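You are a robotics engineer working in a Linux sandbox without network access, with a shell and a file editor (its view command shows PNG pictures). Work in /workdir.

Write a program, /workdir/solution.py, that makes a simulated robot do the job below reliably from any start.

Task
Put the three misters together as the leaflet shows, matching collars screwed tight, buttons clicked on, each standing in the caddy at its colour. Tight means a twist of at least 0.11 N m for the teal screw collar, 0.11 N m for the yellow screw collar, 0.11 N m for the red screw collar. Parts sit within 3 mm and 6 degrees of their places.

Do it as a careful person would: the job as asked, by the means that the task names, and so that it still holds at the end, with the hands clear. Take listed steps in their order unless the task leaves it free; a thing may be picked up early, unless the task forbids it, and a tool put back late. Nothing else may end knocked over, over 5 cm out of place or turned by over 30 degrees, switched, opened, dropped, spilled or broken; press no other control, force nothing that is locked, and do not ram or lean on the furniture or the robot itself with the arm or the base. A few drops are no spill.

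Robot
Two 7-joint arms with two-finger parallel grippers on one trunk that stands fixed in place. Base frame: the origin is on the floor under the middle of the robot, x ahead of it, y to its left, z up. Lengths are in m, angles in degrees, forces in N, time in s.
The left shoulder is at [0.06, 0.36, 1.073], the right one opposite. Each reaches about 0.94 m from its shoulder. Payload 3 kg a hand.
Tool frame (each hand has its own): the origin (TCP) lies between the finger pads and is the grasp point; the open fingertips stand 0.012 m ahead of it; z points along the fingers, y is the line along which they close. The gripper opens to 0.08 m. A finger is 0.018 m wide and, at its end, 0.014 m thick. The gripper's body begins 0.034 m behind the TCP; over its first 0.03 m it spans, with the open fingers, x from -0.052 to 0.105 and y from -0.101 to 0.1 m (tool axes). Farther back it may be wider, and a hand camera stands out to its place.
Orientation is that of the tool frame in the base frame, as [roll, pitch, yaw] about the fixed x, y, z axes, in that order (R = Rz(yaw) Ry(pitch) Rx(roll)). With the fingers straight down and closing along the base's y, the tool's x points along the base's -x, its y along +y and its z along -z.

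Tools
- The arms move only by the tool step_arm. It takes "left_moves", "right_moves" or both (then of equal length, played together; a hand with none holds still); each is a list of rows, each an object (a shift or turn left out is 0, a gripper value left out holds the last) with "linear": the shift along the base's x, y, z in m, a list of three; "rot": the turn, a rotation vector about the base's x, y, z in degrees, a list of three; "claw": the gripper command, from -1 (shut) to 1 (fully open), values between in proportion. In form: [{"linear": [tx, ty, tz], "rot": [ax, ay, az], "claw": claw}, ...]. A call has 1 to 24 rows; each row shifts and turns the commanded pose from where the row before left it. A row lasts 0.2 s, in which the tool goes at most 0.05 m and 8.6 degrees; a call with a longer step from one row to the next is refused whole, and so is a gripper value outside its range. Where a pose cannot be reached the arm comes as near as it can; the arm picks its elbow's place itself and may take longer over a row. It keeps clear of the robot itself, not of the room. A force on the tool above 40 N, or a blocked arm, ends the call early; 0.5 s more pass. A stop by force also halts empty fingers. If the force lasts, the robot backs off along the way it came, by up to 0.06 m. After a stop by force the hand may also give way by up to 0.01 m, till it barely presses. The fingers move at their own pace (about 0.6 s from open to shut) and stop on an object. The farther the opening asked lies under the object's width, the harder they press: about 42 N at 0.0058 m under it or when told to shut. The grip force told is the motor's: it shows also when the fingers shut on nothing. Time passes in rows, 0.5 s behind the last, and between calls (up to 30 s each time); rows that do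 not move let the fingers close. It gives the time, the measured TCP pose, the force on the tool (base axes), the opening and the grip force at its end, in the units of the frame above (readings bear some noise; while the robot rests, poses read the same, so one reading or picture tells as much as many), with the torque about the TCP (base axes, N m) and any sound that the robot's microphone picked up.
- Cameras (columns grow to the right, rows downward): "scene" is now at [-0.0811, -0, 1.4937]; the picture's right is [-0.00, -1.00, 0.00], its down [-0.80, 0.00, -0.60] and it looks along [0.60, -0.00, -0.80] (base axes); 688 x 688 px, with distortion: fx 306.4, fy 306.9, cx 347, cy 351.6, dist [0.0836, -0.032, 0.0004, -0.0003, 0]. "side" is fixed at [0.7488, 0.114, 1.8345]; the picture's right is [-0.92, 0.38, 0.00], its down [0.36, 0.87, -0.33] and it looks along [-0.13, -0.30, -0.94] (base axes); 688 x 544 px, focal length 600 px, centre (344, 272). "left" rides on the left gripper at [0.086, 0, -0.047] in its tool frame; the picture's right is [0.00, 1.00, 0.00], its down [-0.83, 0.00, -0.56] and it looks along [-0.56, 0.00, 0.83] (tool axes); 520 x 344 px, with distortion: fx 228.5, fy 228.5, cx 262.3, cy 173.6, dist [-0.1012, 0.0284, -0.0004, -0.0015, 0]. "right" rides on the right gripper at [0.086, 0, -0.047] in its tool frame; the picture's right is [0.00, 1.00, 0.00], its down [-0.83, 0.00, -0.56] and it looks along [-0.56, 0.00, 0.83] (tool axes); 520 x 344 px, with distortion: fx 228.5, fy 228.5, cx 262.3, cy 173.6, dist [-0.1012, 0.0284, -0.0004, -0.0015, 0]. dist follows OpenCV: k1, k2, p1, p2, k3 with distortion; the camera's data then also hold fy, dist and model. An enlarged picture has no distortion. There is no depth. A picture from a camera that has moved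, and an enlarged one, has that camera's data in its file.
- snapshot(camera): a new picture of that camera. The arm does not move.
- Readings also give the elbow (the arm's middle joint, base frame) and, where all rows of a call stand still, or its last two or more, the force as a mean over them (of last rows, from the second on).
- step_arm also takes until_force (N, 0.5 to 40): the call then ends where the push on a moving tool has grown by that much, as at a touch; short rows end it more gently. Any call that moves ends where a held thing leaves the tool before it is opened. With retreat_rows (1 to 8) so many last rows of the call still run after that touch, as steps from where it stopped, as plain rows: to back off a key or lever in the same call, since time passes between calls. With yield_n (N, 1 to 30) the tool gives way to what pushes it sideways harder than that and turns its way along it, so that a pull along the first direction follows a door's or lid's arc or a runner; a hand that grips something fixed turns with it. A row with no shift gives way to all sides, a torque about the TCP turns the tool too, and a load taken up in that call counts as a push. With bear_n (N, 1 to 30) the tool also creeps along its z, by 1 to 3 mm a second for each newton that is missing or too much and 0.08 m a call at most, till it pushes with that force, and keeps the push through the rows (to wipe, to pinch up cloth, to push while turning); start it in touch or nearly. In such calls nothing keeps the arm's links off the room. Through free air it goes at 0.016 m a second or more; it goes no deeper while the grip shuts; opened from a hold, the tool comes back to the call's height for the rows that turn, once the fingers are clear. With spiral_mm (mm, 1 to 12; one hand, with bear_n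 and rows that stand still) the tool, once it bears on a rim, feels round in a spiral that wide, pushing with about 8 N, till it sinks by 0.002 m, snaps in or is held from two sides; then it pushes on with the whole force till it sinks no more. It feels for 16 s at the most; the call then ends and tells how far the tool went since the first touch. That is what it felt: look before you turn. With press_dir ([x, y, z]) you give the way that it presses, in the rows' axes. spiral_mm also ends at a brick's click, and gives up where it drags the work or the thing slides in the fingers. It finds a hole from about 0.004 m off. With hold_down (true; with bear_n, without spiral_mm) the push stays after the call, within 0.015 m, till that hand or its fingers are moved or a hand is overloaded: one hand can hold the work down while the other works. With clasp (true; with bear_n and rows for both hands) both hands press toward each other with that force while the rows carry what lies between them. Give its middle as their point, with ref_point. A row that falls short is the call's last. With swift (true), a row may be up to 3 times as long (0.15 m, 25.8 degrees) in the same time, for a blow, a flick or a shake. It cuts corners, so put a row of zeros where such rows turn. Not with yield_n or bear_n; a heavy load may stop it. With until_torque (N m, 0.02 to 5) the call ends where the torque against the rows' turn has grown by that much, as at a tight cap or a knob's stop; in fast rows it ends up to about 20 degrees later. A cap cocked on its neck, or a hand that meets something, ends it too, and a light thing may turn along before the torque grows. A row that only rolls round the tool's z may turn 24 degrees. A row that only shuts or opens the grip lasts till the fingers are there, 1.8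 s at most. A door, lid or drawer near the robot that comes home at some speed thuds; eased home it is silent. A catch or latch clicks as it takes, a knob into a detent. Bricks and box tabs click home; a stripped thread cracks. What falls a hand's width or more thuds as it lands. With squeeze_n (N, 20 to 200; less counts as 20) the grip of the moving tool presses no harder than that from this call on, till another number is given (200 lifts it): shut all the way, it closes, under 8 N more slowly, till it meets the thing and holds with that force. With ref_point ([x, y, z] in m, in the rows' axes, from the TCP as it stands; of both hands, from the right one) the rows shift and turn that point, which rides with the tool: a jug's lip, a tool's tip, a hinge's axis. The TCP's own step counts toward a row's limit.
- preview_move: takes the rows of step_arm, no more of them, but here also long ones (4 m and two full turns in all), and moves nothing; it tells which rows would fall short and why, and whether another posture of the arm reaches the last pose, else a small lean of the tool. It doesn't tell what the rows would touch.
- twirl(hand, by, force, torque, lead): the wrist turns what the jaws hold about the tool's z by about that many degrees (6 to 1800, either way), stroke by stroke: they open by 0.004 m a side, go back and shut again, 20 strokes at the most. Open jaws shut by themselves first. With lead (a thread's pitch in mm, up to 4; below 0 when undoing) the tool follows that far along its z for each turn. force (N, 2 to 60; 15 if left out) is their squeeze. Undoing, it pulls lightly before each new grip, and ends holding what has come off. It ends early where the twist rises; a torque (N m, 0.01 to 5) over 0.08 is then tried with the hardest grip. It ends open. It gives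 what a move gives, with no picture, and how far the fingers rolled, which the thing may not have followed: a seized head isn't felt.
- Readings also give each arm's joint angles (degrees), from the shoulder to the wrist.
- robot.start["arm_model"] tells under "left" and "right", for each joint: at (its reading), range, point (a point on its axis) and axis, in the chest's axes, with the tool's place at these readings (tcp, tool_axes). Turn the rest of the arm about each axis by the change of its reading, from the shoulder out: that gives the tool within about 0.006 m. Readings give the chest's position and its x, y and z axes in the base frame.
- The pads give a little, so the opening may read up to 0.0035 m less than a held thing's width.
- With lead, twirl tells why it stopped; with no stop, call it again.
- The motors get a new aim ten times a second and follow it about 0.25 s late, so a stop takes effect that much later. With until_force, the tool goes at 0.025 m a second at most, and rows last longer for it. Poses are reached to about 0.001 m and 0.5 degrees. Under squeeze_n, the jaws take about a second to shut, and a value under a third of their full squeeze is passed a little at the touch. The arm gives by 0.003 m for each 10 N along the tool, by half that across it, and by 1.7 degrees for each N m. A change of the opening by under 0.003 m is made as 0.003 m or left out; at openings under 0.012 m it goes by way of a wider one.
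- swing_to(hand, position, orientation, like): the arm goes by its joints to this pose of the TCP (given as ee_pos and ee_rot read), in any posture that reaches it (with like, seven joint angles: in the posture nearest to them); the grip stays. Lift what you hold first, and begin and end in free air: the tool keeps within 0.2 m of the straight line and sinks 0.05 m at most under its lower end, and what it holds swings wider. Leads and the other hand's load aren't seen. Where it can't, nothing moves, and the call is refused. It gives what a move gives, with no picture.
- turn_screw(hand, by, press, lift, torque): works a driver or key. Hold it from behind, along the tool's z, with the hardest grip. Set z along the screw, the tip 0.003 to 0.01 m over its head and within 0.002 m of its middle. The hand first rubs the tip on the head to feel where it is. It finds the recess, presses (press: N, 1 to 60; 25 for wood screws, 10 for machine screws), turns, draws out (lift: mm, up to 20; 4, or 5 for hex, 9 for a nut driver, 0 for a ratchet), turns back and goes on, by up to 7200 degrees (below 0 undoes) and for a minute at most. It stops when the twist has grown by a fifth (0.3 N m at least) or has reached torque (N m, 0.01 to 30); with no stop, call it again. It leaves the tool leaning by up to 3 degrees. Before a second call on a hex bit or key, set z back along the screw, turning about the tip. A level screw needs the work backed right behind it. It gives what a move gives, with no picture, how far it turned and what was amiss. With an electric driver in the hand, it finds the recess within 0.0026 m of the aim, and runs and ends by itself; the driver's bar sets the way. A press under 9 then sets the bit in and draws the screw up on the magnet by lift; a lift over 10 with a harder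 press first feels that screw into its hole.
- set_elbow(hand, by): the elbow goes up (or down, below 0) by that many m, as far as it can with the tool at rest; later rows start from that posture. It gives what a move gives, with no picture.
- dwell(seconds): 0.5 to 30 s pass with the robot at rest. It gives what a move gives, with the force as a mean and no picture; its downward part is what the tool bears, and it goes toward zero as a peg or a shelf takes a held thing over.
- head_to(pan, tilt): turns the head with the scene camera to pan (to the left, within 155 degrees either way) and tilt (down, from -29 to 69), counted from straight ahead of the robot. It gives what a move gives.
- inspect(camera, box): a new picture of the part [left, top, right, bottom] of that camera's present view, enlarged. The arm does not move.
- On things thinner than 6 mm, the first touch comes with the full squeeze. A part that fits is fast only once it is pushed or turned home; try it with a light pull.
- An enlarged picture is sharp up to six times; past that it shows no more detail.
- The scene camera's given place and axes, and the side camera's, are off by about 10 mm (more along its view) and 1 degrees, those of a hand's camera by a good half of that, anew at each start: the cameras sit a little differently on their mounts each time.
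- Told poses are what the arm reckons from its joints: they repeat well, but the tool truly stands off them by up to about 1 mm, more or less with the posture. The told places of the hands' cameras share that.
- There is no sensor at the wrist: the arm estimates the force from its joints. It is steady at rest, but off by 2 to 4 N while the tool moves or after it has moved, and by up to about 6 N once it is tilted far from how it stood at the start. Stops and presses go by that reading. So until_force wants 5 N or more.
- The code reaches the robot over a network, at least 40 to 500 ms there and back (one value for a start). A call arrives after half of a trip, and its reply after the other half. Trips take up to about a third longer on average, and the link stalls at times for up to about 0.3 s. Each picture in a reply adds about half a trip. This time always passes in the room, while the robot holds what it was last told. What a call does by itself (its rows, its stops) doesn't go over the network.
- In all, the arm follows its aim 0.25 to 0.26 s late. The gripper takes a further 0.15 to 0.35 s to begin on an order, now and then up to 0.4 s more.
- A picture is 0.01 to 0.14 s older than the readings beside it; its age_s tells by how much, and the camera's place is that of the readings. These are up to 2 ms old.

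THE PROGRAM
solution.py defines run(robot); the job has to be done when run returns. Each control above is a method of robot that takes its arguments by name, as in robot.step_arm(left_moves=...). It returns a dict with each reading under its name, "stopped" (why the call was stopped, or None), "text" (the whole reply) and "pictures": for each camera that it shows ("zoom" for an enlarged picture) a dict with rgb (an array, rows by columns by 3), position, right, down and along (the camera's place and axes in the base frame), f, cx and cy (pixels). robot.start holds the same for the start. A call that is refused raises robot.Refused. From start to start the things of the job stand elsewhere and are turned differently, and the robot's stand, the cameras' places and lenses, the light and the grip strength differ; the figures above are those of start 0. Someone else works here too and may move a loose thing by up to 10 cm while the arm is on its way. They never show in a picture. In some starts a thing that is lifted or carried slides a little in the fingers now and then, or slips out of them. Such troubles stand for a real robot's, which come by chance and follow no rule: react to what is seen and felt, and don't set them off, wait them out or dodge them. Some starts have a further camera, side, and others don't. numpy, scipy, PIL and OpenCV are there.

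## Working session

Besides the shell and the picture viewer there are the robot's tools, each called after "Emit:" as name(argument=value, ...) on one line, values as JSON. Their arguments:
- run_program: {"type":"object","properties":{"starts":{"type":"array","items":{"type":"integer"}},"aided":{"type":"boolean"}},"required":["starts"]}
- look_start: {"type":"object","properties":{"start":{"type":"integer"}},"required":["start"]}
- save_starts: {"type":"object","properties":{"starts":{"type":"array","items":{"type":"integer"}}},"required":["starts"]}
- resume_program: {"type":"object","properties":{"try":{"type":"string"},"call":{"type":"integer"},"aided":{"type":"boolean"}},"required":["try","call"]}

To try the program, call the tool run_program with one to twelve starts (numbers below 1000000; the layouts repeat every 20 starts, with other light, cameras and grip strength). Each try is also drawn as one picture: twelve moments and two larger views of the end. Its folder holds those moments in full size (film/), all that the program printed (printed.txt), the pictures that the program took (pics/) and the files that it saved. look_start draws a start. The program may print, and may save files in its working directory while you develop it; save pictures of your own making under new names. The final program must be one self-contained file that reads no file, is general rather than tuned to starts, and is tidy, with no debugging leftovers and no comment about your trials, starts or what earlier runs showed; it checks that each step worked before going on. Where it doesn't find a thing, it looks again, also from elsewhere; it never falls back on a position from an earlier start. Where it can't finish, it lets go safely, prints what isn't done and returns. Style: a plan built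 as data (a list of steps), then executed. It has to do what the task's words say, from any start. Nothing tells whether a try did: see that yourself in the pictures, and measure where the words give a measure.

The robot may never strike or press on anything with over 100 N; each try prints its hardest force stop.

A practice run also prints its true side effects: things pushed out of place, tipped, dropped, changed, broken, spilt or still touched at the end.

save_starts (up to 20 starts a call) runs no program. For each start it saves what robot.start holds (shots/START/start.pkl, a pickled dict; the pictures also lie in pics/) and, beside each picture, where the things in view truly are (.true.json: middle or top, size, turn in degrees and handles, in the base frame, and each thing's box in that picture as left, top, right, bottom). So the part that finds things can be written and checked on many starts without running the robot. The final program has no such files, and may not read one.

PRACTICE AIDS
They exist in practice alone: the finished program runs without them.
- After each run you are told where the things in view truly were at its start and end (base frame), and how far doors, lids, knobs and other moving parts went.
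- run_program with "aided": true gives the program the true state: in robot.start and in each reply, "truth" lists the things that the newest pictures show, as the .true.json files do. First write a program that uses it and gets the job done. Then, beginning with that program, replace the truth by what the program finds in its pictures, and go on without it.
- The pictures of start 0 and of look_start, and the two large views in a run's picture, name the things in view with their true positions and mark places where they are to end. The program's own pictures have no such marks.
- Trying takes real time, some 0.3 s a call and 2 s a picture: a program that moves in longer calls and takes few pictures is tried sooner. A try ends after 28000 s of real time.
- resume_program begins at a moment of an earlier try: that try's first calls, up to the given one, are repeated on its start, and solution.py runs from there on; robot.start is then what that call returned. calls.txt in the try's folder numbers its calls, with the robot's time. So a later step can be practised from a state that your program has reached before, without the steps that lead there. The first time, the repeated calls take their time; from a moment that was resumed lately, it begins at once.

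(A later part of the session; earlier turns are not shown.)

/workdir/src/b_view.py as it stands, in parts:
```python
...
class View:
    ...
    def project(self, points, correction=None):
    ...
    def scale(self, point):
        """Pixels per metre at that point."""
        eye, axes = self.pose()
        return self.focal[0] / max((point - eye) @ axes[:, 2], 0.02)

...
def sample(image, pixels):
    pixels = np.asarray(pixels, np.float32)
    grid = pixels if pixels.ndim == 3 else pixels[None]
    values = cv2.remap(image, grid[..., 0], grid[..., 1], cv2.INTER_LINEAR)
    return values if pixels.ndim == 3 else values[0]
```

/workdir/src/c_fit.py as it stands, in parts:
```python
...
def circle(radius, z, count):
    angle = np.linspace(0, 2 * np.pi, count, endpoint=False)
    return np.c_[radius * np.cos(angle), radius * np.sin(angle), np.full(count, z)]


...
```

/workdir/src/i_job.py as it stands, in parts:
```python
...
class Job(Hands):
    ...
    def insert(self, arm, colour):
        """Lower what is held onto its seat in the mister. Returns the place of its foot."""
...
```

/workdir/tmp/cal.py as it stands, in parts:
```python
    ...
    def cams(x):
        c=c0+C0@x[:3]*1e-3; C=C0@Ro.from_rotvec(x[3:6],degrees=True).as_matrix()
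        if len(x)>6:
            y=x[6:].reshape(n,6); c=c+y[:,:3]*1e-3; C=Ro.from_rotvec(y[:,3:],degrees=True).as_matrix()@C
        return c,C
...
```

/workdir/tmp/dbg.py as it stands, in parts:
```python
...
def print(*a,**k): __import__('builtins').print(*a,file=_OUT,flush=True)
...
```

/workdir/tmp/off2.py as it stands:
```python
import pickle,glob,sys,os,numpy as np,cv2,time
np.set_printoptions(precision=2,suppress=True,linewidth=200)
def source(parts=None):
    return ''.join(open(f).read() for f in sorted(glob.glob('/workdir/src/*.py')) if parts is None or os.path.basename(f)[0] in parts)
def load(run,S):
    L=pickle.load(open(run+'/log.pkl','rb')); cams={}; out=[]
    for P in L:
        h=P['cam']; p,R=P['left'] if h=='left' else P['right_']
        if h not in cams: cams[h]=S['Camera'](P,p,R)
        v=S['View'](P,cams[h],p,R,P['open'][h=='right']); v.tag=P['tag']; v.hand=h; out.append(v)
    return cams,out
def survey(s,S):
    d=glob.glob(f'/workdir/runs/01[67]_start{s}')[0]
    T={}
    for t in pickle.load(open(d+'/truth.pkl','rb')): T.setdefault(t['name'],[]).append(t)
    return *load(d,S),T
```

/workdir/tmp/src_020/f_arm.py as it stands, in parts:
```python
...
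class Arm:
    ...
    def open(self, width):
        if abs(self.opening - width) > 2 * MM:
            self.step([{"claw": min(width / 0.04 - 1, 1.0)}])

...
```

Emit:
run_program(starts=[40,41,42,45,47,49], aided=true)

```text
start 40: the program ran to its end; ended at 460 s after 380 calls; force stops 0; side effects: ms pump0 on the floor; ms button2 on the floor; picture: runs/025_start40/film.png
truly, at the start (base frame, m): wooden caddy middle [0.599, 0.058, 0.816], turned -54.0 degrees; teal mister bottle middle [0.613, -0.099, 0.849], turned 159.0 degrees; spray pump middle [0.456, 0.138, 0.867], turned -45.0 degrees; yellow mister bottle middle [0.708, -0.079, 0.849], turned 116.0 degrees; spray pump middle [0.488, 0.17, 0.867], turned -45.0 degrees; red mister bottle middle [0.639, -0.196, 0.849], turned 98.0 degrees; spray pump middle [0.52, 0.202, 0.867], turned -45.0 degrees; teal screw collar middle [0.762, -0.031, 0.808], turned -20.0 degrees; spray button middle [0.521, -0.072, 0.807], turned -177.0 degrees; yellow screw collar middle [0.728, -0.299, 0.808], turned -101.0 degrees; spray button middle [0.444, 0.037, 0.807], turned 100.0 degrees; red screw collar middle [0.81, -0.081, 0.808], turned -57.0 degrees; spray button middle [0.582, -0.047, 0.807], turned -78.0 degrees; drying stand middle [0.488, 0.17, 0.85], turned 45.0 degrees; pail's wire loop middle [0.645, 0.352, 0.898], turned to -0.0 degrees (shut 0.0, open 85.0); wide wash brush middle [0.672, 0.467, 0.901], turned -55.0 degrees
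truly, at the end (base frame, m): wooden caddy middle [0.599, 0.058, 0.816], turned -54.0 degrees; teal mister bottle middle [0.566, 0.115, 0.857], turned 174.0 degrees; spray pump middle [0.277, -0.143, 0.007], turned -65.0 degrees; yellow mister bottle middle [0.785, -0.066, 0.82], turned -152.0 degrees; spray pump middle [0.46, 0.035, 0.807], turned -123.0 degrees; red mister bottle middle [0.726, -0.163, 0.82], turned -97.0 degrees; spray pump middle [0.52, 0.202, 0.867], turned -45.0 degrees; teal screw collar middle [0.74, 0.096, 0.812], turned -18.0 degrees; spray button middle [0.571, 0.085, 0.839], turned -176.0 degrees; yellow screw collar middle [0.608, -0.09, 0.808], turned 109.0 degrees; spray button middle [0.443, 0.035, 0.807], turned 101.0 degrees; red screw collar middle [0.827, -0.075, 0.808], turned -61.0 degrees; spray button middle [0.411, -0.103, 0.007], turned -120.0 degrees; drying stand middle [0.488, 0.17, 0.85], turned 45.0 degrees; pail's wire loop middle [0.645, 0.352, 0.898], turned to -0.0 degrees (shut 0.0, open 85.0)
truly, parts that move: pail's wire loop turns from 0 (shut) to 85 (open) degrees: -0 at the start, -0 to -0 on the way, -0 at the end

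start 41: the program ran to its end; ended at 601 s after 423 calls; force stops 0; side effects: ms yellow on the floor; picture: runs/025_start41/film.png
truly, at the start (base frame, m): wooden caddy middle [0.61, 0.115, 0.816], turned -45.0 degrees; teal mister bottle middle [0.657, -0.151, 0.849], turned 169.0 degrees; spray pump middle [0.456, 0.209, 0.867], turned -45.0 degrees; yellow mister bottle middle [0.757, 0.024, 0.849], turned -70.0 degrees; spray pump middle [0.488, 0.24, 0.867], turned -45.0 degrees; red mister bottle middle [0.609, -0.037, 0.849], turned -164.0 degrees; spray pump middle [0.52, 0.272, 0.867], turned -45.0 degrees; teal screw collar middle [0.803, -0.013, 0.808], turned 33.0 degrees; spray button middle [0.508, 0.114, 0.807], turned 77.0 degrees; yellow screw collar middle [0.716, -0.112, 0.808], turned 87.0 degrees; spray button middle [0.589, 0.036, 0.807], turned 109.0 degrees; red screw collar middle [0.682, -0.013, 0.808], turned 157.0 degrees; spray button middle [0.498, -0.027, 0.807], turned -91.0 degrees; pail's wire loop middle [0.645, 0.422, 0.898], turned to -0.0 degrees (shut 0.0, open 85.0); drying stand middle [0.488, 0.24, 0.85], turned 45.0 degrees; wide wash brush middle [0.672, 0.538, 0.901], turned -55.0 degrees
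truly, at the end (base frame, m): wooden caddy middle [0.61, 0.115, 0.816], turned -45.0 degrees; teal mister bottle middle [0.57, 0.166, 0.857], turned -163.0 degrees; spray pump middle [0.534, 0.16, 0.836], turned 29.0 degrees; yellow mister bottle middle [0.235, -0.897, 0.02], turned -12.0 degrees; spray pump middle [0.488, 0.24, 0.867], turned -45.0 degrees; red mister bottle middle [0.65, 0.052, 0.881], turned -164.0 degrees; spray pump middle [0.698, 0.232, 0.807], turned -64.0 degrees; teal screw collar middle [0.657, 0.073, 0.816], turned -52.0 degrees; spray button middle [0.508, 0.114, 0.807], turned 77.0 degrees; yellow screw collar middle [0.716, -0.112, 0.808], turned 87.0 degrees; spray button middle [0.531, 0.059, 0.808], turned 11.0 degrees; red screw collar middle [0.626, 0.241, 0.808], turned -27.0 degrees; spray button middle [0.477, 0.12, 0.808], turned -63.0 degrees; drying stand middle [0.488, 0.24, 0.85], turned 45.0 degrees
truly, parts that move: pail's wire loop turns from 0 (shut) to 85 (open) degrees: -0 at the start, -0 to -0 on the way, -0 at the end

start 42: the program ran to its end; ended at 449 s after 368 calls; force stops 0; side effects: none; picture: runs/025_start42/film.png
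truly, at the start (base frame, m): wooden caddy middle [0.612, -0.029, 0.816], turned -39.0 degrees; teal mister bottle middle [0.68, -0.184, 0.849], turned -49.0 degrees; spray pump middle [0.45, 0.035, 0.867], turned -41.0 degrees; yellow mister bottle middle [0.76, -0.088, 0.849], turned -61.0 degrees; spray pump middle [0.479, 0.069, 0.867], turned -41.0 degrees; red mister bottle middle [0.491, -0.093, 0.849], turned -147.0 degrees; spray pump middle [0.509, 0.103, 0.867], turned -41.0 degrees; teal screw collar middle [0.794, -0.157, 0.808], turned -122.0 degrees; spray button middle [0.41, -0.054, 0.807], turned 20.0 degrees; yellow screw collar middle [0.707, -0.242, 0.808], turned -104.0 degrees; spray button middle [0.581, -0.137, 0.807], turned -22.0 degrees; red screw collar middle [0.756, -0.209, 0.808], turned -34.0 degrees; spray button middle [0.459, -0.041, 0.807], turned -19.0 degrees; pail's wire loop middle [0.645, 0.281, 0.898], turned to -0.0 degrees (shut 0.0, open 85.0); wide wash brush middle [0.672, 0.396, 0.901], turned -55.0 degrees; drying stand middle [0.479, 0.069, 0.85], turned 49.0 degrees
truly, at the end (base frame, m): wooden caddy middle [0.612, -0.029, 0.816], turned -39.0 degrees; teal mister bottle middle [0.589, -0.231, 0.819], turned -43.0 degrees; spray pump middle [0.509, -0.017, 0.826], turned 172.0 degrees; yellow mister bottle middle [0.505, -0.14, 0.849], turned -61.0 degrees; spray pump middle [0.479, 0.069, 0.867], turned -41.0 degrees; red mister bottle middle [0.668, -0.064, 0.857], turned -136.0 degrees; spray pump middle [0.509, 0.103, 0.867], turned -41.0 degrees; teal screw collar middle [0.79, -0.165, 0.815], turned 151.0 degrees; spray button middle [0.567, 0.006, 0.816], turned -173.0 degrees; yellow screw collar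 middle [0.707, -0.242, 0.808], turned -104.0 degrees; spray button middle [0.619, -0.144, 0.808], turned 72.0 degrees; red screw collar middle [0.455, -0.095, 0.808], turned 131.0 degrees; spray button middle [0.459, -0.041, 0.807], turned -19.0 degrees; drying stand middle [0.479, 0.069, 0.85], turned 49.0 degrees; pail's wire loop middle [0.645, 0.281, 0.898], turned to -0.0 degrees (shut 0.0, open 85.0); wide wash brush middle [0.672, 0.396, 0.901], turned -55.0 degrees
truly, parts that move: pail's wire loop turns from 0 (shut) to 85 (open) degrees: -0 at the start, -0 to -0 on the way, -0 at the end

start 45: the program ran to its end; ended at 527 s after 382 calls; force stops 0; side effects: none; picture: runs/025_start45/film.png
truly, at the start (base frame, m): wooden caddy middle [0.644, 0.025, 0.816], turned -50.0 degrees; teal mister bottle middle [0.724, -0.111, 0.849], turned -87.0 degrees; spray pump middle [0.513, 0.109, 0.867], turned -44.0 degrees; yellow mister bottle middle [0.525, -0.009, 0.849], turned 112.0 degrees; spray pump middle [0.544, 0.142, 0.867], turned -44.0 degrees; red mister bottle middle [0.59, -0.068, 0.849], turned -3.0 degrees; spray pump middle [0.575, 0.174, 0.867], turned -44.0 degrees; teal screw collar middle [0.781, -0.072, 0.808], turned -10.0 degrees; spray button middle [0.456, 0.041, 0.807], turned 77.0 degrees; yellow screw collar middle [0.689, -0.243, 0.808], turned -27.0 degrees; spray button middle [0.566, -0.137, 0.807], turned -37.0 degrees; red screw collar middle [0.784, -0.143, 0.808], turned -57.0 degrees; spray button middle [0.635, -0.115, 0.807], turned 28.0 degrees; pail's wire loop middle [0.68, 0.316, 0.898], turned to -0.0 degrees (shut 0.0, open 85.0); drying stand middle [0.544, 0.142, 0.85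], turned 46.0 degrees; wide wash brush middle [0.708, 0.431, 0.901], turned -55.0 degrees
truly, at the end (base frame, m): wooden caddy middle [0.644, 0.025, 0.816], turned -50.0 degrees; teal mister bottle middle [0.608, 0.08, 0.857], turned 1.0 degrees; spray pump middle [0.512, 0.11, 0.867], turned -44.0 degrees; yellow mister bottle middle [0.406, -0.013, 0.82], turned 15.0 degrees; spray pump middle [0.543, 0.142, 0.867], turned -44.0 degrees; red mister bottle middle [0.57, -0.106, 0.819], turned 91.0 degrees; spray pump middle [0.674, -0.158, 0.807], turned -81.0 degrees; teal screw collar middle [0.83, -0.082, 0.815], turned 63.0 degrees; spray button middle [0.732, -0.197, 0.808], turned -66.0 degrees; yellow screw collar middle [0.689, -0.244, 0.808], turned -27.0 degrees; spray button middle [0.553, -0.031, 0.807], turned -37.0 degrees; red screw collar middle [0.63, -0.137, 0.808], turned 131.0 degrees; spray button middle [0.6, -0.141, 0.808], turned 159.0 degrees; drying stand middle [0.543, 0.142, 0.85], turned 46.0 degrees; pail's wire loop middle [0.68, 0.316, 0.898], turned to -0.0 degrees (shut 0.0, open 85.0)
truly, parts that move: pail's wire loop turns from 0 (shut) to 85 (open) degrees: -0 at the start, -0 to -0 on the way, -0 at the end

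start 47: the program ran to its end; ended at 465 s after 390 calls; force stops 0; side effects: ms yellow collar on the floor; picture: runs/025_start47/film.png
truly, at the start (base frame, m): wooden caddy middle [0.558, 0.023, 0.816], turned -56.0 degrees; teal mister bottle middle [0.718, -0.245, 0.849], turned 45.0 degrees; spray pump middle [0.407, 0.087, 0.867], turned -42.0 degrees; yellow mister bottle middle [0.444, -0.095, 0.849], turned 86.0 degrees; spray pump middle [0.437, 0.12, 0.867], turned -42.0 degrees; red mister bottle middle [0.619, -0.137, 0.849], turned 88.0 degrees; spray pump middle [0.468, 0.154, 0.867], turned -42.0 degrees; teal screw collar middle [0.766, -0.182, 0.808], turned -54.0 degrees; spray button middle [0.463, -0.017, 0.807], turned -106.0 degrees; yellow screw collar middle [0.662, -0.285, 0.808], turned -88.0 degrees; spray button middle [0.505, -0.114, 0.807], turned -166.0 degrees; red screw collar middle [0.723, -0.079, 0.808], turned 108.0 degrees; spray button middle [0.593, -0.191, 0.807], turned 12.0 degrees; pail's wire loop middle [0.61, 0.316, 0.898], turned to -0.0 degrees (shut 0.0, open 85.0); wide wash brush middle [0.637, 0.431, 0.901], turned -55.0 degrees; black flat brush middle [0.656, 0.445, 0.902], turned -48.0 degrees
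truly, at the end (base frame, m): wooden caddy middle [0.558, 0.023, 0.816], turned -56.0 degrees; teal mister bottle middle [0.528, 0.081, 0.857], turned 109.0 degrees; spray pump middle [0.451, 0.048, 0.807], turned 153.0 degrees; yellow mister bottle middle [0.475, -0.036, 0.849], turned 86.0 degrees; spray pump middle [0.476, -0.078, 0.807], turned -93.0 degrees; red mister bottle middle [0.72, -0.104, 0.82], turned -2.0 degrees; spray pump middle [0.468, 0.154, 0.867], turned -42.0 degrees; teal screw collar middle [0.751, -0.155, 0.808], turned -57.0 degrees; spray button middle [0.499, -0.013, 0.807], turned -104.0 degrees; yellow screw collar middle [0.42, -0.385, 0.008], turned -31.0 degrees; spray button middle [0.501, -0.126, 0.807], turned -162.0 degrees; red screw collar middle [0.754, -0.086, 0.808], turned 101.0 degrees; spray button middle [0.593, -0.191, 0.807], turned 12.0 degrees; drying stand middle [0.437, 0.12, 0.85], turned 48.0 degrees; pail's wire loop middle [0.61, 0.316, 0.898], turned to -0.0 degrees (shut 0.0, open 85.0)
truly, parts that move: pail's wire loop turns from 0 (shut) to 85 (open) degrees: -0 at the start, -0 to -0 on the way, -0 at the end

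start 49: the program ran to its end; ended at 441 s after 386 calls; force stops 0; side effects: none; picture: runs/025_start49/film.png
truly, at the start (base frame, m): wooden caddy middle [0.57, 0.071, 0.816], turned 29.0 degrees; teal mister bottle middle [0.619, -0.134, 0.849], turned -76.0 degrees; spray pump middle [0.4, 0.084, 0.867], turned -49.0 degrees; yellow mister bottle middle [0.455, -0.042, 0.849], turned 123.0 degrees; spray pump middle [0.434, 0.114, 0.867], turned -49.0 degrees; red mister bottle middle [0.521, -0.165, 0.849], turned -62.0 degrees; spray pump middle [0.468, 0.143, 0.867], turned -49.0 degrees; teal screw collar middle [0.716, -0.023, 0.808], turned 130.0 degrees; spray button middle [0.349, 0.014, 0.807], turned -67.0 degrees; yellow screw collar middle [0.655, -0.067, 0.808], turned -64.0 degrees; spray button middle [0.501, -0.081, 0.807], turned -77.0 degrees; red screw collar middle [0.661, -0.256, 0.808], turned -39.0 degrees; spray button middle [0.551, -0.109, 0.807], turned -19.0 degrees; pail's wire loop middle [0.61, 0.316, 0.898], turned to -0.0 degrees (shut 0.0, open 85.0); wide wash brush middle [0.637, 0.431, 0.901], turned -55.0 degrees; black flat brush middle [0.656, 0.445, 0.902], turned -48.0 degrees
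truly, at the end (base frame, m): wooden caddy middle [0.57, 0.071, 0.816], turned 29.0 degrees; teal mister bottle middle [0.509, 0.046, 0.857], turned -72.0 degrees; spray pump middle [0.489, 0.083, 0.807], turned -50.0 degrees; yellow mister bottle middle [0.479, -0.063, 0.819], turned -172.0 degrees; spray pump middle [0.433, 0.114, 0.867], turned -49.0 degrees; red mister bottle middle [0.565, -0.109, 0.849], turned -62.0 degrees; spray pump middle [0.538, -0.097, 0.807], turned -151.0 degrees; teal screw collar middle [0.56, 0.029, 0.84], turned 130.0 degrees; spray button middle [0.586, -0.047, 0.807], turned -37.0 degrees; yellow screw collar middle [0.655, -0.067, 0.808], turned -63.0 degrees; spray button middle [0.483, -0.126, 0.807], turned -15.0 degrees; red screw collar middle [0.669, -0.263, 0.808], turned -37.0 degrees; spray button middle [0.735, -0.093, 0.808], turned -59.0 degrees; drying stand middle [0.433, 0.114, 0.85], turned 41.0 degrees; pail's wire loop middle [0.61, 0.316, 0.898], turned to -0.0 degrees (shut 0.0, open 85.0)
truly, parts that move: pail's wire loop turns from 0 (shut) to 85 (open) degrees: -0 at the start, -0 to -0 on the way, -0 at the end
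```

```bash
cd /workdir; for s in 40 41 42 45 47 49; do echo == $s; grep -E "Trace|Error|STOP|Trouble|no clear|not " runs/025_start$s/log.txt | head; python - <<E
import pickle
D=pickle.load(open('runs/025_start$s/drops.pkl','rb'))
for i,t in enumerate(D['odd']): print(i,t['name'],t['centre'],t.get('yaw'),t.get('tilt'),t.get('foot_top_z'),len(D['zooms'].get(i,[])),[k for k in t if k not in ('name','centre','yaw','tilt','foot_top_z','size')])
E
done; head -60 runs/025_start40/log.txt | cut -c1-200
```

```text
== 40
0 spray pump [0.277, -0.143, 0.007] -65.0 85 [-0.012, 0.027] 6 []
1 yellow mister bottle [0.785, -0.066, 0.82] -152.0 90 [0.792, 0.848] 6 []
2 spray pump [0.46, 0.035, 0.807] -123.0 85 [0.79, 0.825] 5 []
3 red mister bottle [0.726, -0.163, 0.82] -97.0 90 [0.791, 0.848] 6 []
4 teal screw collar [0.74, 0.096, 0.812] -18.0 14 [0.799, 0.824] 5 []
5 spray button [0.571, 0.085, 0.839] -176.0 0 [0.832, 0.847] 5 []
6 yellow screw collar [0.608, -0.09, 0.808] 109.0 0 [0.8, 0.817] 6 []
7 red screw collar [0.827, -0.075, 0.808] -61.0 0 [0.8, 0.817] 6 []
8 spray button [0.411, -0.103, 0.007] -120.0 0 [0.0, 0.015] 6 []
== 41
  329.1 the left arm does not reach [0.7 0.2 1.1]
0 spray pump [0.534, 0.16, 0.836] 29.0 80 [0.814, 0.858] 5 []
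1 yellow mister bottle [0.235, -0.897, 0.02] -12.0 90 [-0.003, 0.043] 6 []
2 red mister bottle [0.65, 0.052, 0.881] -164.0 0 [0.832, 0.931] 5 []
3 spray pump [0.698, 0.232, 0.807] -64.0 85 [0.788, 0.826] 5 []
4 teal screw collar [0.657, 0.073, 0.816] -52.0 0 [0.808, 0.825] 5 []
5 spray button [0.531, 0.059, 0.808] 11.0 88 [0.797, 0.819] 5 []
6 red screw collar [0.626, 0.241, 0.808] -27.0 180 [0.8, 0.817] 5 []
7 spray button [0.477, 0.12, 0.808] -63.0 87 [0.797, 0.819] 5 []
== 42
  219.0 the right arm has no clear way to [ 0.7 -0.1  1. ]
  247.3 the red mister's pump is not where it was seen
0 teal mister bottle [0.589, -0.231, 0.819] -43.0 90 [0.795, 0.844] 6 []
1 spray pump [0.509, -0.017, 0.826] 172.0 115 [0.789, 0.863] 6 []
2 yellow mister bottle [0.505, -0.14, 0.849] -61.0 0 [0.8, 0.899] 6 []
3 teal screw collar [0.79, -0.165, 0.815] 151.0 90 [0.799, 0.83] 6 []
4 spray button [0.567, 0.006, 0.816] -173.0 89 [0.806, 0.826] 6 []
5 spray button [0.619, -0.144, 0.808] 72.0 88 [0.797, 0.819] 6 []
6 red screw collar [0.455, -0.095, 0.808] 131.0 180 [0.8, 0.817] 6 []
== 45
  289.5 the teal mister's pump is not where it was seen
0 yellow mister bottle [0.406, -0.013, 0.82] 15.0 89 [0.795, 0.844] 6 []
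1 red mister bottle [0.57, -0.106, 0.819] 91.0 90 [0.795, 0.844] 6 []
2 spray pump [0.674, -0.158, 0.807] -81.0 85 [0.787, 0.828] 6 []
3 teal screw collar [0.83, -0.082, 0.815] 63.0 90 [0.796, 0.833] 6 []
4 spray button [0.732, -0.197, 0.808] -66.0 88 [0.797, 0.819] 6 []
5 spray button [0.553, -0.031, 0.807] -37.0 0 [0.8, 0.815] 6 []
6 red screw collar [0.63, -0.137, 0.808] 131.0 180 [0.8, 0.817] 6 []
7 spray button [0.6, -0.141, 0.808] 159.0 90 [0.799, 0.817] 6 []
== 47
  233.2 the right arm has no clear way to [ 0.7 -0.2  1. ]
0 spray pump [0.451, 0.048, 0.807] 153.0 85 [0.787, 0.827] 5 []
1 yellow mister bottle [0.475, -0.036, 0.849] 86.0 0 [0.8, 0.899] 6 []
2 spray pump [0.476, -0.078, 0.807] -93.0 85 [0.789, 0.825] 6 []
3 red mister bottle [0.72, -0.104, 0.82] -2.0 90 [0.792, 0.848] 6 []
4 teal screw collar [0.751, -0.155, 0.808] -57.0 0 [0.8, 0.817] 6 []
5 spray button [0.499, -0.013, 0.807] -104.0 0 [0.8, 0.815] 6 []
6 yellow screw collar [0.42, -0.385, 0.008] -31.0 180 [0.0, 0.017] 6 []
7 spray button [0.501, -0.126, 0.807] -162.0 0 [0.8, 0.815] 6 []
8 red screw collar [0.754, -0.086, 0.808] 101.0 0 [0.8, 0.817] 6 []
== 49
  198.3 the right arm has no clear way to [ 0.6 -0.   1. ]
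0 spray pump [0.489, 0.083, 0.807] -50.0 85 [0.789, 0.825] 5 []
1 yellow mister bottle [0.479, -0.063, 0.819] -172.0 90 [0.795, 0.844] 6 []
2 red mister bottle [0.565, -0.109, 0.849] -62.0 0 [0.8, 0.899] 6 []
3 spray pump [0.538, -0.097, 0.807] -151.0 85 [0.791, 0.824] 6 []
4 teal screw collar [0.56, 0.029, 0.84] 130.0 0 [0.832, 0.849] 6 []
5 spray button [0.586, -0.047, 0.807] -37.0 0 [0.8, 0.815] 6 []
6 spray button [0.483, -0.126, 0.807] -15.0 0 [0.8, 0.815] 6 []
7 red screw collar [0.669, -0.263, 0.808] -37.0 0 [0.8, 0.817] 6 []
8 spray button [0.735, -0.093, 0.808] -59.0 88 [0.797, 0.819] 6 []
   28.4   calib 0.98 [604.8  61.6 306.2  -7.5  -2.    8.   -0.9  -1.2  -5.3]
   47.0   calib 0.98 [604.9  61.5 306.2  -7.6  -2.9   9.   -2.   -1.8  -5.7]
   78.6   calib 1.00 [605.   62.5 306.4   0.2  -1.5   0.4   2.8   0.3  -0.8]
   91.3   calib 1.00 [604.8  62.2 306.2  -0.6  -0.5   0.3   4.    1.2   0.7]
   91.3 read caddy [604.8  62.2 306.2] stand (array([0.5, 0.2, 0.8]), 45.0) leaflet (array([ 860.8, -378. ,  800. ]), np.float64(-46.0)) bare 909
         the teal mister's bottle [ 612.5 -102.5  800. ] true teal mister bottle d [0.5 3.5]
         the yellow mister's bottle [707.5 -80.  800. ] true yellow mister bottle d [0.5 1. ]
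         the red mister's bottle [ 637.5 -197.5  800. ] true red mister bottle d [1.5 1.5]
         the teal mister's pump [458.2 135.7 900. ] true spray pump d [-2.2  2.3]
         the yellow mister's pump [490.  167.5 900. ] true spray pump d [-2.   2.5]
         the red mister's pump [521.8 199.3 900. ] true spray pump d [-1.8  2.7]
         the teal mister's collar [760.  -32.5 800. ] true teal screw collar d [2.  1.5]
         the yellow mister's collar [ 727.5 -300.   800. ] true yellow screw collar d [0.5 1. ]
         the red mister's collar [807.5 -80.  800. ] true red screw collar d [ 2.5 -1. ]
         the teal mister's button [520.  -72.5 800. ] true spray button d [1.  0.5]
         the yellow mister's button [582.5 -47.5 800. ] true spray button d [-0.5  0.5]
         the red mister's button [442.5  37.5 800. ] true spray button d [ 1.5 -0.5]
   91.3 pick the teal mister's bottle left -84 0
  107.1   #19 BOTTLE 0.91 [ 612.9 -100.   800. ] shift [ 0.4  2.5 -0. ] true teal mister bottle d [0.1 1. ] z [0.8, 0.899] tilt 0
  107.1      paint 0.93
  114.0   grip left 20.5 [  0.1   0.  -99.6] F 44
  119.4   #20 hold bottle 0.92 [  0.1   0.  -99.6] d [-0.2  0.2 -0.1] dtilt -0.1 z 852.2 true teal mister bottle d [-0.3  0.5] z [0.852, 0.951] tilt 0
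  120.7   #21 caddy 1.00 shift [ 0.   0.  -0.1]
  131.1   lower True h -70 [-0.1 -0.2  0.2] [-1.5  2.3 -0.8]
  134.6   #22 NECK 0.82 [566.  114.9 808. ] shift [-0.5  0.2  0. ] true teal mister bottle d [-0.   0.1] z [0.808, 0.907] tilt 0
  134.6 pick the teal mister's button left -88 0
  141.9   #23 BUTTON 1.00 [520.5 -72.7 800. ] shift [ 0.5 -0.2 -0. ] true spray button d [0.5 0.7] z [0.8, 0.815] tilt 0
  141.9      paint 0.94
  151.1   grip left 15.1 [  0.2   0.  -14.2] F 44
  156.0 HEARD thud
  156.0 LOST the teal mister's button [559.8  85.3 966.1] [80.1, 27.0]
        spray button [560.  85. 839.] [0.832, 0.847] 0
        spray button [444.  37. 807.] [0.8, 0.815] 0
        spray button [582. -47. 807.] [0.8, 0.815] 0
  157.4 pick the teal mister's collar right 80 -7
  174.8   #24 COLLAR 0.89 [761.7 -31.8 800. ] shift [1.7 0.7 0. ] true teal screw collar d [0.3 0.8] z [0.8, 0.817] tilt 0
  174.8      paint 0.88
  182.5   grip right 27.8 [  0.7   0.  -15.6] F 44
  186.8 HEARD thud
  186.8 LOST the teal mister's collar [665.3  39.1 965.9] [39.8, 27.0]
        teal screw collar [740.  96. 812.] [0.8, 0.824] 11
        yellow screw collar [ 728. -299.  808.] [0.8, 0.817] 0
        red screw collar [810. -81. 808.] [0.8, 0.817] 0
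  188.1 pick the yellow mister's collar right 60 7
  196.5   #25 COLLAR 0.90 [ 727.1 -300.7  799.9] shift [-0.4 -0.7 -0.1] true yellow screw collar d [0.9 1.7] z [0.8, 0.817] tilt 0
  196.5      paint 0.83
  201.8   grip right 27.8 [ -0.2   0.  -16. ] F 44
  212.0 LOST the yellow mister's collar [629.8  -9.7 965.2] [39.8, 27.0]
        teal screw collar [740.  96. 812.] [0.799, 0.824] 14
        yellow screw collar [605. -90. 812.] [0.801, 0.823] 8
        red screw collar [810. -81. 808.] [0.8, 0.817] 0
  213.8 pick the yellow mister's button right 35 0
  220.4   #26 BUTTON 0.86 [580.9 -49.  799.9] shift [-1.6 -1.5 -0.1] true spray button d [1.1 2. ] z [0.8, 0.815] tilt 0
  220.4      paint 0.94
  228.1   grip right 14.6 [ -0.4   0.  -15.1] F 44
  232.5 HEARD thud
  232.5 LOST the yellow mister's button [489.5 -64.3 967.3] [26.5, 27.0]
        spray button [560.  85. 839.] [0.832, 0.847] 0
        spray button [444.  37. 807.] [0.8, 0.815] 0
        spray button [ 428. -126.  320.] [0.307, 0.334] 46
```

```bash
cd /workdir && cat > tmp/dr.py <<'E'
import sys; sys.path.insert(0,'/workdir/tmp')
from off2 import *
import warnings; warnings.simplefilter('ignore')
def views_of(run,S,idx=None):
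    L=pickle.load(open(f'/workdir/runs/{run}/log.pkl','rb')); cams={}; out={}
    for h in ('left','right'):
        P=[p for p in L if p['cam']==h][-1]; c=S['Camera'].__new__(S['Camera']); c.place,c.axes=P['mount']; c.correction,c.white=P['corr'],P['white']; c.calibrated=True; cams[h]=c
    for i,P in enumerate(L):
        if idx is None or i in idx:
            v=S['View'](dict(P,rgb=cv2.imdecode(P['jpg'],1)),cams[P['cam']],P['tcp'],P['axes'],P['open']); v.tag=P['tag']; v.hand=P['cam']; v.log=P; out[i]=v
    return cams,out
def tile(ims,cols,f='/workdir/tmp/a.png'):
    ims=list(ims)
    while len(ims)%cols: ims.append(ims[0]*0)
    cv2.imwrite(f,np.vstack([np.hstack(ims[i:i+cols]) for i in range(0,len(ims),cols)])[...,::-1])
def crop(v,c,r,n=220,px=()):
    p=v.project(np.array(c,float)[None])[0]; k=n/2/(r*v.scale(np.array(c,float))); M=np.array([[k,0,n/2-k*p[0]],[0,k,n/2-k*p[1]]])
    im=cv2.warpAffine(v.rgb,M,(n,n),flags=cv2.INTER_CUBIC)
    for q,col in px:
        for a in q: cv2.circle(im,tuple(int(round(b)) for b in M@[*a,1]),0 if n<300 else 1,col,-1)
    return im
E
python - <<'E'
import sys; sys.path.insert(0,'tmp')
from dr import *
exec(source())
ims=[]
for s,i in ((40,2),(41,0),(42,1),(41,6),(45,3),(41,5),(40,6),(49,5)):
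    D=pickle.load(open(f'runs/025_start{s}/drops.pkl','rb')); _,V=views_of(f'025_start{s}',globals(),D['zooms'][i]); t=D['odd'][i]
    row=[crop(v,t['centre'],max(t['size'])/2+.012) for v in V.values()][:5]; ims+=row
tile(ims,10//2*1+0 if 0 else 5)
im=cv2.imread('tmp/a.png'); h=im.shape[0]//2; cv2.imwrite('tmp/a.png',np.hstack([im[:h],im[h:]]))
E
```

```text
(no output)
```

View /workdir/tmp/a.png

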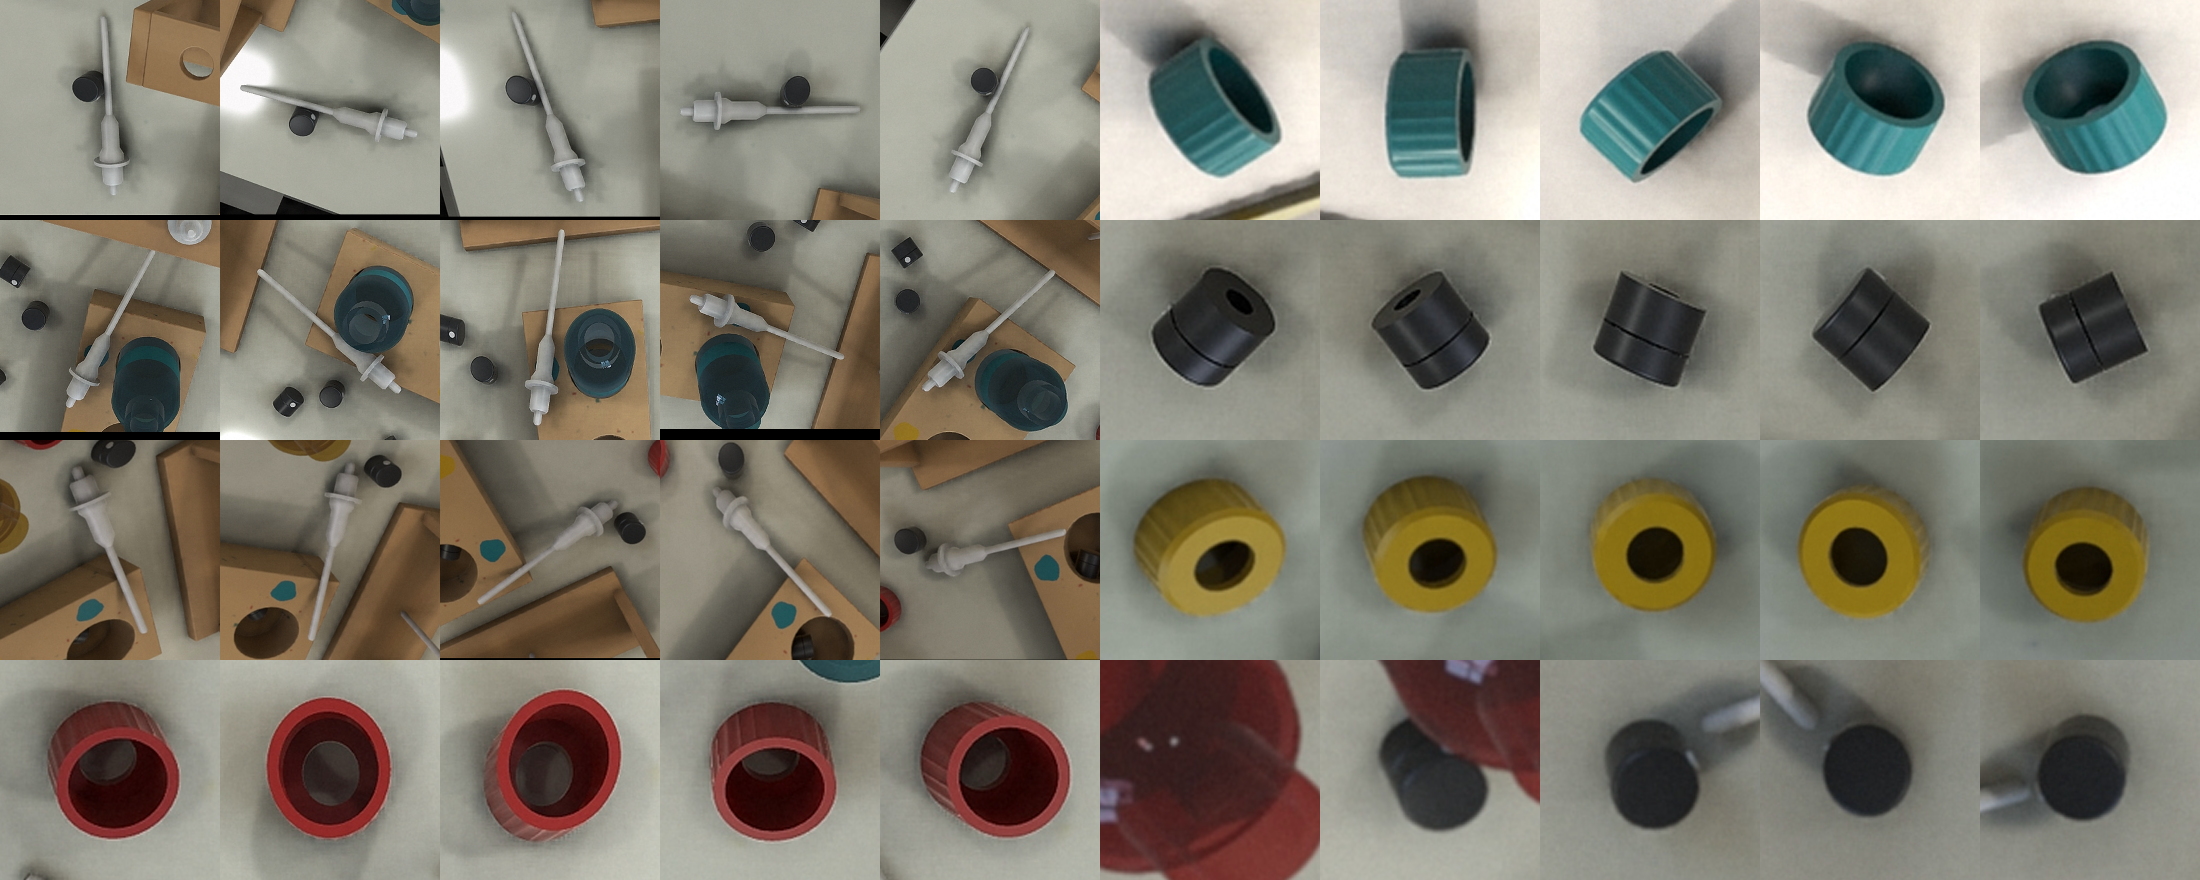

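```bash
cd /workdir && python - <<'E'
import sys; sys.path.insert(0,'tmp')
from dr import *
exec(source())
ims=[]
def speck(v):
    g=cv2.cvtColor(v.smooth,cv2.COLOR_RGB2GRAY)
    med=cv2.medianBlur(np.clip(g,0,255).astype(np.uint8),21).astype(np.float32)
    return (g-med)/(med+10)
for s,i,k in ((40,2,10),(41,3,10),(45,2,4),(47,2,5),(49,0,11),(49,3,5),(42,1,5),(47,0,12)):
    D=pickle.load(open(f'runs/025_start{s}/drops.pkl','rb')); _,V=views_of(f'025_start{s}',globals(),range(D['first'],D['first']+13)); t=D['odd'][i]
    c=np.array(t['centre']); vs=sorted([v for v in V.values() if sample(v.open,v.project(c[None]))[0]>.9],key=lambda v:np.linalg.norm(v.eye-c))
    for v in (vs[0],vs[len(vs)//2]):
        ims.append(crop(v,c,.08)); d=speck(v); v.rgb=np.repeat(np.clip(128+400*d,0,255).astype(np.uint8)[...,None],3,2); ims.append(crop(v,c,.08))
tile(ims,8)
E
```

```text
(no output)
```

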